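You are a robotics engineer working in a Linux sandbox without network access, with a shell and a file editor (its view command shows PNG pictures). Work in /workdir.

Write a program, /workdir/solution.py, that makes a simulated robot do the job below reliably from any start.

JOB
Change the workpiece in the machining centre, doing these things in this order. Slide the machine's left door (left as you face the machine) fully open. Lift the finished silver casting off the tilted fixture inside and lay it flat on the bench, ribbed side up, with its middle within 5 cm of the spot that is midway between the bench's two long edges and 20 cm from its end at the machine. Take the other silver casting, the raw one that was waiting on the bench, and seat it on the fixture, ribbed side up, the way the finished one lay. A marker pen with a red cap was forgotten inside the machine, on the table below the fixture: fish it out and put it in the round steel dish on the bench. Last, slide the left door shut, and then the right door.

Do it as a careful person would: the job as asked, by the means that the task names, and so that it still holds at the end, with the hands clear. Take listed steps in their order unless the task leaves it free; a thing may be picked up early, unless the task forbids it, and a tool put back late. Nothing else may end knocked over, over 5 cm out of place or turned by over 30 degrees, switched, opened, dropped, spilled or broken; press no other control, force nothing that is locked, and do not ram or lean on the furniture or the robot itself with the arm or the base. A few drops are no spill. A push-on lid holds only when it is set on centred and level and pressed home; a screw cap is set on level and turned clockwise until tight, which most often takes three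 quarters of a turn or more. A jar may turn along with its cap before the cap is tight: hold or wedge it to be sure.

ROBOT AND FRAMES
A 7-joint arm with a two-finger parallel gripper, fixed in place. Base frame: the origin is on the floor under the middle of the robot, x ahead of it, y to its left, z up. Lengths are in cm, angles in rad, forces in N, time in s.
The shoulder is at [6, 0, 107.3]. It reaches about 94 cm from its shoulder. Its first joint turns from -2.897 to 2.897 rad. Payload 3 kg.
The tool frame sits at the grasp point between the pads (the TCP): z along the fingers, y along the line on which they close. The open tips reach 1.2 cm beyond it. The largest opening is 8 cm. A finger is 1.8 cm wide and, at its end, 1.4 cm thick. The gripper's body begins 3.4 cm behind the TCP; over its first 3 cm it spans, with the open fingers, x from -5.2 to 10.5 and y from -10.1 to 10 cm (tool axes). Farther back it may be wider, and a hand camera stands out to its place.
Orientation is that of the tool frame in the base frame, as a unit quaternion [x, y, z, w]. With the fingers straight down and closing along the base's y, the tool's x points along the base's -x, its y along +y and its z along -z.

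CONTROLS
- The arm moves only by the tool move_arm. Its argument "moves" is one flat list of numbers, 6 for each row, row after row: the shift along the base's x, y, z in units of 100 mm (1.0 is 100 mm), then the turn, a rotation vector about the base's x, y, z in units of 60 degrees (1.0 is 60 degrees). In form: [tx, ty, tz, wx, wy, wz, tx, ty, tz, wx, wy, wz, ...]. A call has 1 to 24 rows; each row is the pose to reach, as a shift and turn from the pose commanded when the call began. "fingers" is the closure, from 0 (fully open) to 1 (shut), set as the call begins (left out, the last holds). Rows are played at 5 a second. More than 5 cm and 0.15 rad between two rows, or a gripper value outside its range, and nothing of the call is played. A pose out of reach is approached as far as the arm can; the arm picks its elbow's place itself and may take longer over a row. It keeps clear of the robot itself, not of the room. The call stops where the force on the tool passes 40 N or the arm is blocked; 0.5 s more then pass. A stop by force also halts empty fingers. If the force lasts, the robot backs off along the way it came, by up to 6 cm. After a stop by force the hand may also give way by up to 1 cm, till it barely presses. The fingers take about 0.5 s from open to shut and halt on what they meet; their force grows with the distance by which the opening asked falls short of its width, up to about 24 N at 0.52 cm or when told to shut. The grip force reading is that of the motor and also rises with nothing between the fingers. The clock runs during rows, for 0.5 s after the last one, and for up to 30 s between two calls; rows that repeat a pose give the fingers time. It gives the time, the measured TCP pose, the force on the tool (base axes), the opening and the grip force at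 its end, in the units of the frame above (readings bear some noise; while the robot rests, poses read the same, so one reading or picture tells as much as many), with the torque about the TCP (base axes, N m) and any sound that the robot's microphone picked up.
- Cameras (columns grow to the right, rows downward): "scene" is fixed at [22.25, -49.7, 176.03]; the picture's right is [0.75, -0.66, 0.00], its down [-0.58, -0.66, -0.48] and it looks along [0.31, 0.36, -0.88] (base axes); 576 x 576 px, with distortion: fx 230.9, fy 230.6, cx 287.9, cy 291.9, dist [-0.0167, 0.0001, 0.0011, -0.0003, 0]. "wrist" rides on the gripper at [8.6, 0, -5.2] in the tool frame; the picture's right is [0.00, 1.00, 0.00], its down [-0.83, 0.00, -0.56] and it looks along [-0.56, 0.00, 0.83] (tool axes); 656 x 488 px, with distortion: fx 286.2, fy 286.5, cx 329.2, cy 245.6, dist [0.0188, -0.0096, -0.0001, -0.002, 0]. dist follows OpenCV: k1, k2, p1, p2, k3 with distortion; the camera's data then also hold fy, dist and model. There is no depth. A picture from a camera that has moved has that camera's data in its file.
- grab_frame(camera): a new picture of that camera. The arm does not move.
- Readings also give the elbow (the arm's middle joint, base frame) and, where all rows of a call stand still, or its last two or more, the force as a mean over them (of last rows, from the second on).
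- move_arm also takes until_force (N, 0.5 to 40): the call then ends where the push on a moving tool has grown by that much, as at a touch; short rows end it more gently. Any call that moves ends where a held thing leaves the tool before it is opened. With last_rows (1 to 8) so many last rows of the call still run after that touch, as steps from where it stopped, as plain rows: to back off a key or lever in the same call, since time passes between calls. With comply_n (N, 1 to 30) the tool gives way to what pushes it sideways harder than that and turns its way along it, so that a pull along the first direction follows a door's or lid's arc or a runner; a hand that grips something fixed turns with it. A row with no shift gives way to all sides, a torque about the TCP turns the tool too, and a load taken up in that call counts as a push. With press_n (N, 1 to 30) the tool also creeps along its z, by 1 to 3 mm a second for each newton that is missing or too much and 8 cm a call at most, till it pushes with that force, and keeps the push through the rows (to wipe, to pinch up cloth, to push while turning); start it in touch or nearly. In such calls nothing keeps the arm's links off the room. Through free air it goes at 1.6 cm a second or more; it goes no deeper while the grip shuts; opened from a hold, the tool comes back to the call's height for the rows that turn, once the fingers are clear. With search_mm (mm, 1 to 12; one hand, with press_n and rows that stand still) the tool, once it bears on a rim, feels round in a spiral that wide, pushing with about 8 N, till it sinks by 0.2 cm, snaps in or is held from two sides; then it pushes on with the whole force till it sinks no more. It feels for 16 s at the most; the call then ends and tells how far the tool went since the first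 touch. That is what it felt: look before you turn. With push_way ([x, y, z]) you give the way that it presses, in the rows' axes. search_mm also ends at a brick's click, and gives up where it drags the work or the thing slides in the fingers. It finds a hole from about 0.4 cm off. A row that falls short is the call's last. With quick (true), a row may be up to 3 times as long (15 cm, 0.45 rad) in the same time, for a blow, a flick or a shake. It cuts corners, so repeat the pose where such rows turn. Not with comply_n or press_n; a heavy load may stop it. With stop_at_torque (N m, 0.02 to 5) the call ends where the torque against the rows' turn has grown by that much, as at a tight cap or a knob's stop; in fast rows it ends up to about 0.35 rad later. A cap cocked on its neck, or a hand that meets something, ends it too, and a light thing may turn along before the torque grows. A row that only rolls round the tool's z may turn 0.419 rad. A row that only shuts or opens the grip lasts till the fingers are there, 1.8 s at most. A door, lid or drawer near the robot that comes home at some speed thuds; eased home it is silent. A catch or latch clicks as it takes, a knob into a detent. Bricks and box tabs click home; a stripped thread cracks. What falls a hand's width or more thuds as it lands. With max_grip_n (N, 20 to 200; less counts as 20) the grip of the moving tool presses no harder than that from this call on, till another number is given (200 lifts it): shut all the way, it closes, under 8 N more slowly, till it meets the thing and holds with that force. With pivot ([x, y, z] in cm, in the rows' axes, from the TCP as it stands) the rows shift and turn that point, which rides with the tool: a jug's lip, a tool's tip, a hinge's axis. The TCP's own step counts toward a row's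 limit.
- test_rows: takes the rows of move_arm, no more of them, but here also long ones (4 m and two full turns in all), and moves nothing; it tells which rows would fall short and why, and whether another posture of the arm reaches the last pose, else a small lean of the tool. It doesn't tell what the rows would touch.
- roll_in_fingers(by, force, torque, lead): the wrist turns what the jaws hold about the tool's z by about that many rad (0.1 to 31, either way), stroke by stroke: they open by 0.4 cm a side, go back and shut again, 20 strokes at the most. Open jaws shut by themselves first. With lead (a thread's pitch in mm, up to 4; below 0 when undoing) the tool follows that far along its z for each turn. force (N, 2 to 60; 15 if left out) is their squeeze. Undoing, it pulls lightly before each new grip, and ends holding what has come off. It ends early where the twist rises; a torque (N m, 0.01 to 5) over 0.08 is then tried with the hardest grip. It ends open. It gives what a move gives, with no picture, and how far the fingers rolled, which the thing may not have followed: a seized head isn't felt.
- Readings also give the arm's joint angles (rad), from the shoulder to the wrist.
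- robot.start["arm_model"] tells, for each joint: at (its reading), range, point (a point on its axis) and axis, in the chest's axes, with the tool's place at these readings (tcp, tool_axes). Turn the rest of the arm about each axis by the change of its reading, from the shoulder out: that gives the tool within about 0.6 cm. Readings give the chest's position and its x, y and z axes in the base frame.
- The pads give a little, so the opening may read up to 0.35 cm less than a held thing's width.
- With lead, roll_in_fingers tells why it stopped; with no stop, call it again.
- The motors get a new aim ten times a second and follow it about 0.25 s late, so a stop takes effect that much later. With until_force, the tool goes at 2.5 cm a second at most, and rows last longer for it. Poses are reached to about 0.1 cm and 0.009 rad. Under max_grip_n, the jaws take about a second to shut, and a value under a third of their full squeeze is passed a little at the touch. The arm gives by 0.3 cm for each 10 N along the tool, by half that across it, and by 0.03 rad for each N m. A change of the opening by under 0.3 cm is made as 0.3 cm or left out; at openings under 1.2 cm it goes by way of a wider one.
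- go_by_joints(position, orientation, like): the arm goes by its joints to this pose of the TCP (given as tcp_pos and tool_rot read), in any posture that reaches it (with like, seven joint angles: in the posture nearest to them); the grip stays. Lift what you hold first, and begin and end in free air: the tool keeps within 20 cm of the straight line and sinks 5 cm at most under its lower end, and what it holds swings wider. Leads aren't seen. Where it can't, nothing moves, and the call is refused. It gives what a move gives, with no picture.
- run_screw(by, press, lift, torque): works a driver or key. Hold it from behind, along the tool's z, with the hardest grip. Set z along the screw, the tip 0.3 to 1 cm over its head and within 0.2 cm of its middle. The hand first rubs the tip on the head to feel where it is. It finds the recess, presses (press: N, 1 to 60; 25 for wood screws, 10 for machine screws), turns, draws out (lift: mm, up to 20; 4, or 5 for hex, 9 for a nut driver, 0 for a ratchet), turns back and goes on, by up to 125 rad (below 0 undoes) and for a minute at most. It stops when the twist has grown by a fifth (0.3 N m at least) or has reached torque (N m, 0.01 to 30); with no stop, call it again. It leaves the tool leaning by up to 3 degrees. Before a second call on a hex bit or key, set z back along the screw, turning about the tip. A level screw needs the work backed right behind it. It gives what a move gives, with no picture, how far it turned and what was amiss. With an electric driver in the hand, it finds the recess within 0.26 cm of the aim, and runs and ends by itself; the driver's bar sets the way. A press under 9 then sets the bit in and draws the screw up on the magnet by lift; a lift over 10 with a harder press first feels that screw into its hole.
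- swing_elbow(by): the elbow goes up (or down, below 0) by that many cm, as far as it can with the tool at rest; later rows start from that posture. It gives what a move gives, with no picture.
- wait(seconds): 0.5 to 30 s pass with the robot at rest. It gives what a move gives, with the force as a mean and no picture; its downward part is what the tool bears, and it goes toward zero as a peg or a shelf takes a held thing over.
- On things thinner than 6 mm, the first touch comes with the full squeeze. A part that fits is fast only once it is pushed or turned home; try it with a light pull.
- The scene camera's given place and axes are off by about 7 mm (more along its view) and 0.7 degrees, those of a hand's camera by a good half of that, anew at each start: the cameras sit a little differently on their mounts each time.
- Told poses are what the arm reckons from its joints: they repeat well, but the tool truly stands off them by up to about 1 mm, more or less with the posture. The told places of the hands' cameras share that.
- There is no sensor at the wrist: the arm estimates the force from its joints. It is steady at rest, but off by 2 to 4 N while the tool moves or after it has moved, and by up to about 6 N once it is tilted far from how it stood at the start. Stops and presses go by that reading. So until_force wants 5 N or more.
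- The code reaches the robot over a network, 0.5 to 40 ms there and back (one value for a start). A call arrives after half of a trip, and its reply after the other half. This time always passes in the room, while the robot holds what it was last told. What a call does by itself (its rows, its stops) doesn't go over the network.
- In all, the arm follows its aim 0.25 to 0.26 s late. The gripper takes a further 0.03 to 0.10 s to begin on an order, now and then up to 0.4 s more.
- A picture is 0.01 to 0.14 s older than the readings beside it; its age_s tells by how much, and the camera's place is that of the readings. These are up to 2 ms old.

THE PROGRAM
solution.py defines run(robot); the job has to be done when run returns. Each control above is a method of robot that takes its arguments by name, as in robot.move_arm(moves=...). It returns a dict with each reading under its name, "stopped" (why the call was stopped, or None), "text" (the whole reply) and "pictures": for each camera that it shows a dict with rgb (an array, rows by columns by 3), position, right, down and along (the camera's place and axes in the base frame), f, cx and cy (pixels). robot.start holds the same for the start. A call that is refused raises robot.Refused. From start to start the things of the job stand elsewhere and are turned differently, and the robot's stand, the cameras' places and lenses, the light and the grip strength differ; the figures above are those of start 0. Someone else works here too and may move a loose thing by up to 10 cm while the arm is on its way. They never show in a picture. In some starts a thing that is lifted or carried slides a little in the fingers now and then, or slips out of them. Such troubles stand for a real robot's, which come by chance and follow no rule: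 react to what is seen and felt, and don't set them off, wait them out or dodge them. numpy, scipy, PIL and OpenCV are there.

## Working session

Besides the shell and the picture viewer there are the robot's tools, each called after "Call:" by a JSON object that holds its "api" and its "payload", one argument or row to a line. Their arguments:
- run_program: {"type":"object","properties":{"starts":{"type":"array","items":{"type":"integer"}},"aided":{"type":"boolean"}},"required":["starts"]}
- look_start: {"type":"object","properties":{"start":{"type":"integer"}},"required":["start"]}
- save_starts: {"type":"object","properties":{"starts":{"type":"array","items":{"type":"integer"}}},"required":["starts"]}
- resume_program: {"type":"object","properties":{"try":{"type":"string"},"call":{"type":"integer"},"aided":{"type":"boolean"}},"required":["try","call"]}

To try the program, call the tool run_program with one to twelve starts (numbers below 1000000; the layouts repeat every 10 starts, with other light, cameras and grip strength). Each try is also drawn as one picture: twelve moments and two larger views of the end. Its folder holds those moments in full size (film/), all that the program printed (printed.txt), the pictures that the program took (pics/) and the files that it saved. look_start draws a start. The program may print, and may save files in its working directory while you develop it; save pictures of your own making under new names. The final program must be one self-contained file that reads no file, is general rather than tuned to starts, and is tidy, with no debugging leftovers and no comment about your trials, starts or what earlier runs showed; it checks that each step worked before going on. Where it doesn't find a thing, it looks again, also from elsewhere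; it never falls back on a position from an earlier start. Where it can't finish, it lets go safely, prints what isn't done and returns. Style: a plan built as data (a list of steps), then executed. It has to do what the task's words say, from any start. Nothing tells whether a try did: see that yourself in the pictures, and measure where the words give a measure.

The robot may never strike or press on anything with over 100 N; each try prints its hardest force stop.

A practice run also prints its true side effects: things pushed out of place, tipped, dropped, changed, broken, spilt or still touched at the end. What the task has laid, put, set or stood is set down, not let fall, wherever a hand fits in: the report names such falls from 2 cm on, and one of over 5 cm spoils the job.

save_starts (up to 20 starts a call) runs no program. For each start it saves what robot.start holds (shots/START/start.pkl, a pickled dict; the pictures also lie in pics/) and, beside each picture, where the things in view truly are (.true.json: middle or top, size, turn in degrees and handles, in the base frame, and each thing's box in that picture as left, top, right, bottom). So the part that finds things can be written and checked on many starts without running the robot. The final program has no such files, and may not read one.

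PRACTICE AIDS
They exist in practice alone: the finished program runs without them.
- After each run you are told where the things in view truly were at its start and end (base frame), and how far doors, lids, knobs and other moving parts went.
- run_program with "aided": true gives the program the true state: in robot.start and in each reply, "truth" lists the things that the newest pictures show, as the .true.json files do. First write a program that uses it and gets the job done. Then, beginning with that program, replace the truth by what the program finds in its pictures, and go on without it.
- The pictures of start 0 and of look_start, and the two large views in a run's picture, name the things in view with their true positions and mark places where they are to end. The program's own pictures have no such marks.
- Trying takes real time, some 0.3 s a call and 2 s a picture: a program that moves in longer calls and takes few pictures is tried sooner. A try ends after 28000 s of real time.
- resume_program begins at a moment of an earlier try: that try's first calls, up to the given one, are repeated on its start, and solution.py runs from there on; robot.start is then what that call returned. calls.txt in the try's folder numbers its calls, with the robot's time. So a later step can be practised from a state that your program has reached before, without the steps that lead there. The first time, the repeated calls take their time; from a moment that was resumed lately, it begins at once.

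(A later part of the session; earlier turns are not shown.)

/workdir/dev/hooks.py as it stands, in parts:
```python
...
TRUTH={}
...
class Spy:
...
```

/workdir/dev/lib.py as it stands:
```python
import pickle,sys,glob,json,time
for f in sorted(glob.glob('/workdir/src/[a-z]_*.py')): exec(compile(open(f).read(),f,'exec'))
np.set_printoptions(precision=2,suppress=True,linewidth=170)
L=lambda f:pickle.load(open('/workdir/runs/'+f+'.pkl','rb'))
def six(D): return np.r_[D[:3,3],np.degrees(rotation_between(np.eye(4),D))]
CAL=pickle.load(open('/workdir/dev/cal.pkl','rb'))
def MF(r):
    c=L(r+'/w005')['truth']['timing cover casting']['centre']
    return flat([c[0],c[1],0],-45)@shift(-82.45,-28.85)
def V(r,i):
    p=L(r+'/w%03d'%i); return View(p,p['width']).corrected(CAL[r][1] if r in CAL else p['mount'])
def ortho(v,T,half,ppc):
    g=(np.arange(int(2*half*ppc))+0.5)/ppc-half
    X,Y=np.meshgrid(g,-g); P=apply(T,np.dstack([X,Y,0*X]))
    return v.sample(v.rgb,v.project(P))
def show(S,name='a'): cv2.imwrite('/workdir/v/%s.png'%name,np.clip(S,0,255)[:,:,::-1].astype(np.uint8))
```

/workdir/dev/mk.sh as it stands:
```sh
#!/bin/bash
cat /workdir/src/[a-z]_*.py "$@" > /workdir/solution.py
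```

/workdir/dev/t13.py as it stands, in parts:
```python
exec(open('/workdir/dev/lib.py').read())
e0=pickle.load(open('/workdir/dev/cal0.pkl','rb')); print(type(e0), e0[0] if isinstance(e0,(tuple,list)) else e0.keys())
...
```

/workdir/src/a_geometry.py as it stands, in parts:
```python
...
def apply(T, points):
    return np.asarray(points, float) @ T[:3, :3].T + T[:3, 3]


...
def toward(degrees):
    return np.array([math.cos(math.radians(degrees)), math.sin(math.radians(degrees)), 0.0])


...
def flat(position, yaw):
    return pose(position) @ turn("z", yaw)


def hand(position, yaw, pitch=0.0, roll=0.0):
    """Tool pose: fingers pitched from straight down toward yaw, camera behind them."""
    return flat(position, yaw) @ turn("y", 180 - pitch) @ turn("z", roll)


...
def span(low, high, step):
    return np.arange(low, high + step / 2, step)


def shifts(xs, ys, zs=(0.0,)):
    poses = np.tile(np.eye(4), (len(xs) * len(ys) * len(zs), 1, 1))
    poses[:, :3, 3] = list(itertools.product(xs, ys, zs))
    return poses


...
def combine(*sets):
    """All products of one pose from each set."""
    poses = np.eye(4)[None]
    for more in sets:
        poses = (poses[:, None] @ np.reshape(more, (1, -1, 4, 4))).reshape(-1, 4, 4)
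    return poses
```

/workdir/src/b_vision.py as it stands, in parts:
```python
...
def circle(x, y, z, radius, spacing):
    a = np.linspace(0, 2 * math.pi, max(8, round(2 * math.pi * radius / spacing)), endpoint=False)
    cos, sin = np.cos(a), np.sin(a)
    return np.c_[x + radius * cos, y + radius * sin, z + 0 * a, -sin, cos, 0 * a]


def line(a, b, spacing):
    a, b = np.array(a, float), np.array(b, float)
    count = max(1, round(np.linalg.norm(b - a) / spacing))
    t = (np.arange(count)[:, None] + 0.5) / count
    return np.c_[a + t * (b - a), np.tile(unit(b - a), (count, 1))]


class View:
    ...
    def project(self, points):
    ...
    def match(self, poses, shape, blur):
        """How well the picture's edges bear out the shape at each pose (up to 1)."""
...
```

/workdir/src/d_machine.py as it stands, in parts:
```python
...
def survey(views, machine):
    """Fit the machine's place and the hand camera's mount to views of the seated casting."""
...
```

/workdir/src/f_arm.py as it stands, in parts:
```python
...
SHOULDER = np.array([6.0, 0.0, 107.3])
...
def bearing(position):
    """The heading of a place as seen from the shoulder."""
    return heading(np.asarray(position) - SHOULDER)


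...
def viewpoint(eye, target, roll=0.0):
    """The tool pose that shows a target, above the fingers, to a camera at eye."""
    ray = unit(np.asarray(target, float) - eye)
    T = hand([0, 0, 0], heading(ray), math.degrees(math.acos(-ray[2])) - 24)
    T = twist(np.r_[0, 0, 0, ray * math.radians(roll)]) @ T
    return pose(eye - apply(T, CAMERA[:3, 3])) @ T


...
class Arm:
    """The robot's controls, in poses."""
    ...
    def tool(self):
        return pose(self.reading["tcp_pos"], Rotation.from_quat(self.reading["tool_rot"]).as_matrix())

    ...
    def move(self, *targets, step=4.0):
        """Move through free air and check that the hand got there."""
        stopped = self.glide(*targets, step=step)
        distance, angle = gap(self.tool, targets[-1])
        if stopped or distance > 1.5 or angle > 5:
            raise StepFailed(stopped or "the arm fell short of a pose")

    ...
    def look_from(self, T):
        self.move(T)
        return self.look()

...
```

View /workdir/runs/009_start2/film.png

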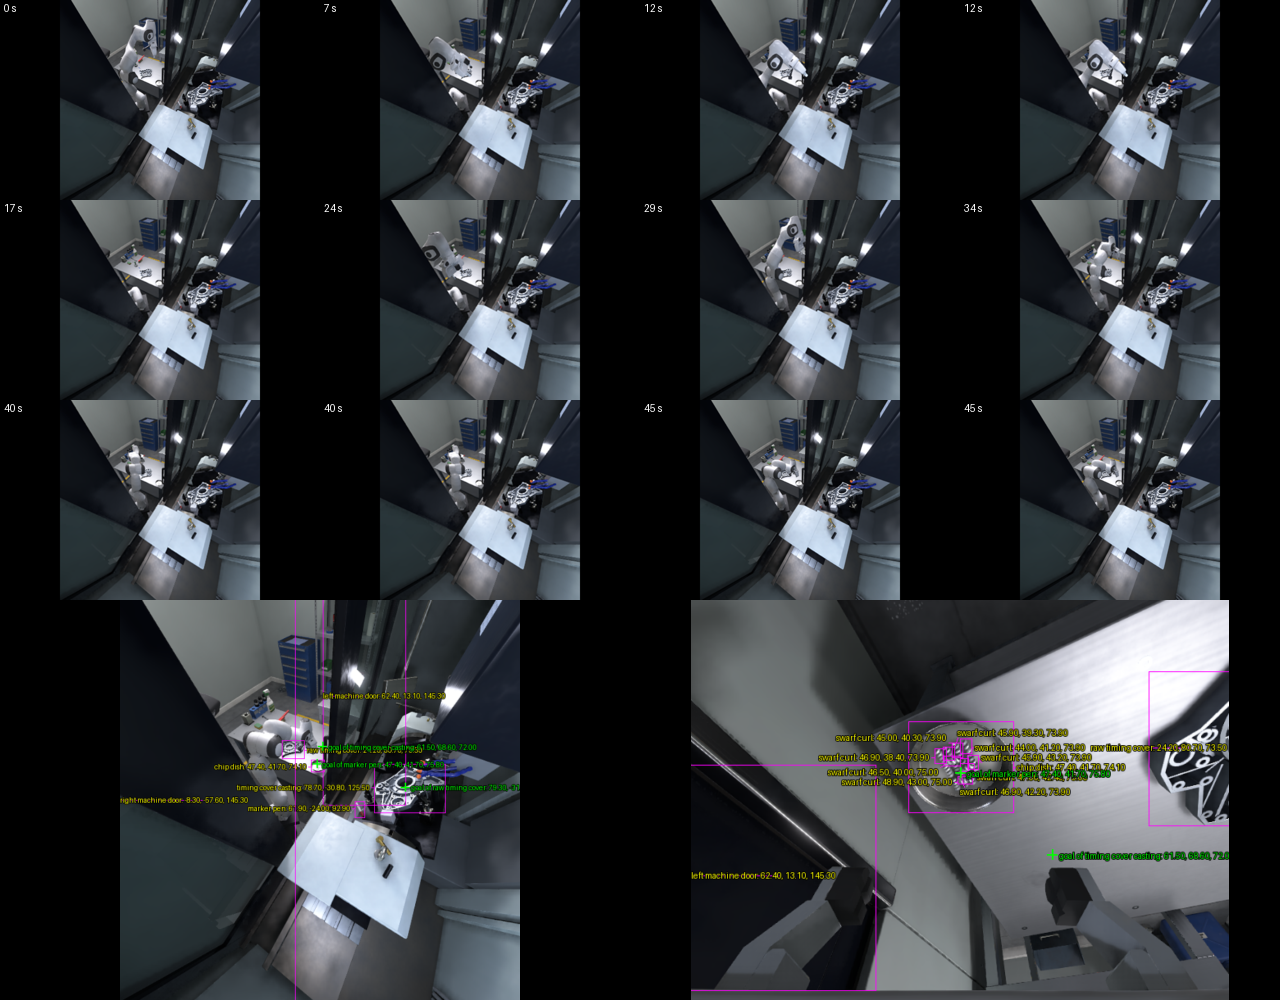

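```bash
cd /workdir/dev && cat > e7.py <<'EOF'
def run(robot):
    robot=Spy(robot); a=Arm(robot); c=TRUTH['timing cover casting']['centre']
    m=flat([c[0],c[1],0],-45); P=lambda *p: apply(m,np.array(p,float)-[82.45,28.85,0])
    seat=P(82.45,28.85,125.5)
    a.move(hand([*(SHOULDER+20*toward(bearing(a.tool[:3,3])))[:2],148],bearing(a.tool[:3,3])))
    a.move(hand([*(SHOULDER+20*toward(-50))[:2],148],-45,10))
    vs=[a.look_from(viewpoint(P(*eye),seat,roll)) for eye,roll in [((25,0,150),0),((38,-4,150),35),((38,0,150),-35)]]
    robot.arm=a; _,a.mount_error,q=survey(vs,m)
    a.move(viewpoint(P(18,0,150),seat))
    a.look_from(viewpoint(P(28,-5,150),P(25,-38,128)))
    a.look_from(viewpoint(P(24,-15,150),P(25,-38,128)))
    a.look_from(viewpoint(P(10,-15,150),P(25,-38,128)))
    a.look_from(viewpoint(P(-2,-22,148),P(25,-38,128)))
    a.look_from(viewpoint(P(-8,-36,146),P(25,-38,125)))
    a.look_from(viewpoint(P(-2,-22,140),P(25,-38,135)))
EOF
./mk.sh hooks.py e7.py
```

```text
(no output)
```

Call:
{"api": "run_program", "payload": {
  "starts": [18],
  "aided": true
}}

```text
start 18: the program ran to its end; ended at 35 s after 30 calls; force stops 0; side effects: cover doesn't lie flat; picture: runs/011_start18/film.png
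truly, at the start (base frame, cm): left machine door middle [62.4, 6.0, 145.3], slid to 0.0 (shut 0.0, open 44.8); timing cover casting middle [78.7, -37.9, 125.5], turned -135.0 degrees; robot bench top [36.4, 105.0, 72.0], turned -135.0 degrees; raw timing cover middle [19.1, 70.1, 73.5], turned -135.0 degrees; fixture seat top [79.3, -38.6, 124.3], turned -135.0 degrees; marker pen middle [69.2, -24.8, 92.9], turned 127.0 degrees; chip dish middle [47.4, 34.6, 74.1], turned -135.0 degrees; right machine door middle [-8.3, -64.7, 145.3], slid to 44.8 (shut 0.0, open 44.8)
truly, at the end (base frame, cm): left machine door middle [62.4, 6.0, 145.3], slid to 0.0 (shut 0.0, open 44.8); timing cover casting middle [78.7, -37.9, 125.5], turned -135.0 degrees; robot bench top [36.4, 105.0, 72.0], turned -135.0 degrees; raw timing cover middle [19.1, 70.1, 73.5], turned -135.0 degrees; fixture seat top [79.3, -38.6, 124.3], turned -135.0 degrees; marker pen middle [69.2, -24.8, 92.9], turned 127.0 degrees; chip dish middle [47.4, 34.6, 74.1], turned -135.0 degrees; right machine door middle [-8.3, -64.7, 145.3], slid to 44.8 (shut 0.0, open 44.8); slash key middle [-23.1, -41.8, 143.8], slid to -0.0 (shut 0.0, open 0.3); letter f key middle [-23.1, -41.8, 146.2], slid to -0.0 (shut 0.0, open 0.3); reset key middle [-23.1, -41.8, 141.1], slid to -0.0 (shut 0.0, open 0.3); letter l key middle [-23.1, -41.8, 148.2], slid to -0.0 (shut 0.0, open 0.3); hash key middle [-24.5, -43.3, 143.8], slid to -0.0 (shut 0.0, open 0.3); letter m key middle [-24.5, -43.3, 146.2], slid to -0.0 (shut 0.0, open 0.3); letter z key middle [-24.5, -43.3, 148.2], slid to -0.0 (shut 0.0, open 0.3); letter n key middle [-24.5, -43.3, 150.3], slid to -0.0 (shut 0.0, open 0.3)
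truly, parts that move: left machine door slides from 0 (shut) to 448 (open) mm: 0 at the start, 0 to 0 on the way, 0 at the end; right machine door slides from 0 (shut) to 448 (open) mm: 448 at the start, 448 to 448 on the way, 448 at the end; front fixture clamp turns from 0 (shut) to 72 (open) degrees: 72 at the start, 72 to 72 on the way, 72 at the end; emergency stop button slides from 0 (shut) to 7 (open) mm: 0 at the start, 0 to 0 on the way, 0 at the end; position page key slides from 0 (shut) to 3 (open) mm: -0 at the start, -0 to -0 on the way, -0 at the end; slash key slides from 0 (shut) to 3 (open) mm: -0 at the start, -0 to -0 on the way, -0 at the end; reset key slides from 0 (shut) to 3 (open) mm: -0 at the start, -0 to -0 on the way, -0 at the end; hash key slides from 0 (shut) to 3 (open) mm: -0 at the start, -0 to -0 on the way, -0 at the end
```

```bash
cd /workdir && cat > dev/t14.py <<'EOF'
exec(open('/workdir/dev/lib.py').read())
r='011_start18'; M=MF(r); ims=[]
ids=(15,18,21,24,27,30)
# candidate pendant box
def draw(v,segs):
    im=(255*(v.rgb/255)**0.8).astype(np.uint8).copy()
    for a,b,c in segs:
        p=v.project(apply(M,line(a,b,1.0)[:,:3]))
        for q in p:
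            if 0<q[0]<656 and 0<q[1]<488: cv2.circle(im,(int(q[0]),int(q[1])),1,c,-1)
    return im
segs=[((25.5,-37.7,100),(25.5,-37.7,160),(255,0,0)),((14,-37.7,100),(14,-37.7,160),(0,255,0)),((33.25,-30,112),(33.25,-30,140),(255,255,0))]
ims=[draw(V(r,i),segs) for i in ids]
S=np.vstack([np.hstack(ims[:2]),np.hstack(ims[2:4]),np.hstack(ims[4:])]); show(S)
sh=line((0,0,120),(0,0,145),1.0); ds=span(8,44,0.1); us=span(-55,-22,0.1); P=combine(M,shifts(ds,us))
s=np.array([np.clip(V(r,i).match(P,sh,0.5).reshape(len(ds),len(us)),0,1) for i in ids])
im=(np.dstack([s[0]+s[1],s[2]+s[5],s[3]+s[4]]).clip(0,1.5)/1.5*255).astype(np.uint8); im=cv2.resize(im,None,fx=3,fy=3)
for d in range(10,44,5): cv2.putText(im,str(d),(0,int((d-8)*30)+5),0,0.5,(255,255,255),1); im[int((d-8)*30),::6]=200
for u in range(-55,-22,5): cv2.putText(im,str(u),(int((u+55)*30),20),0,0.5,(255,255,255),1); im[::6,int((u+55)*30)]=200
show(im,'b')
EOF
python3 dev/t14.py
```

```text
(no output)
```

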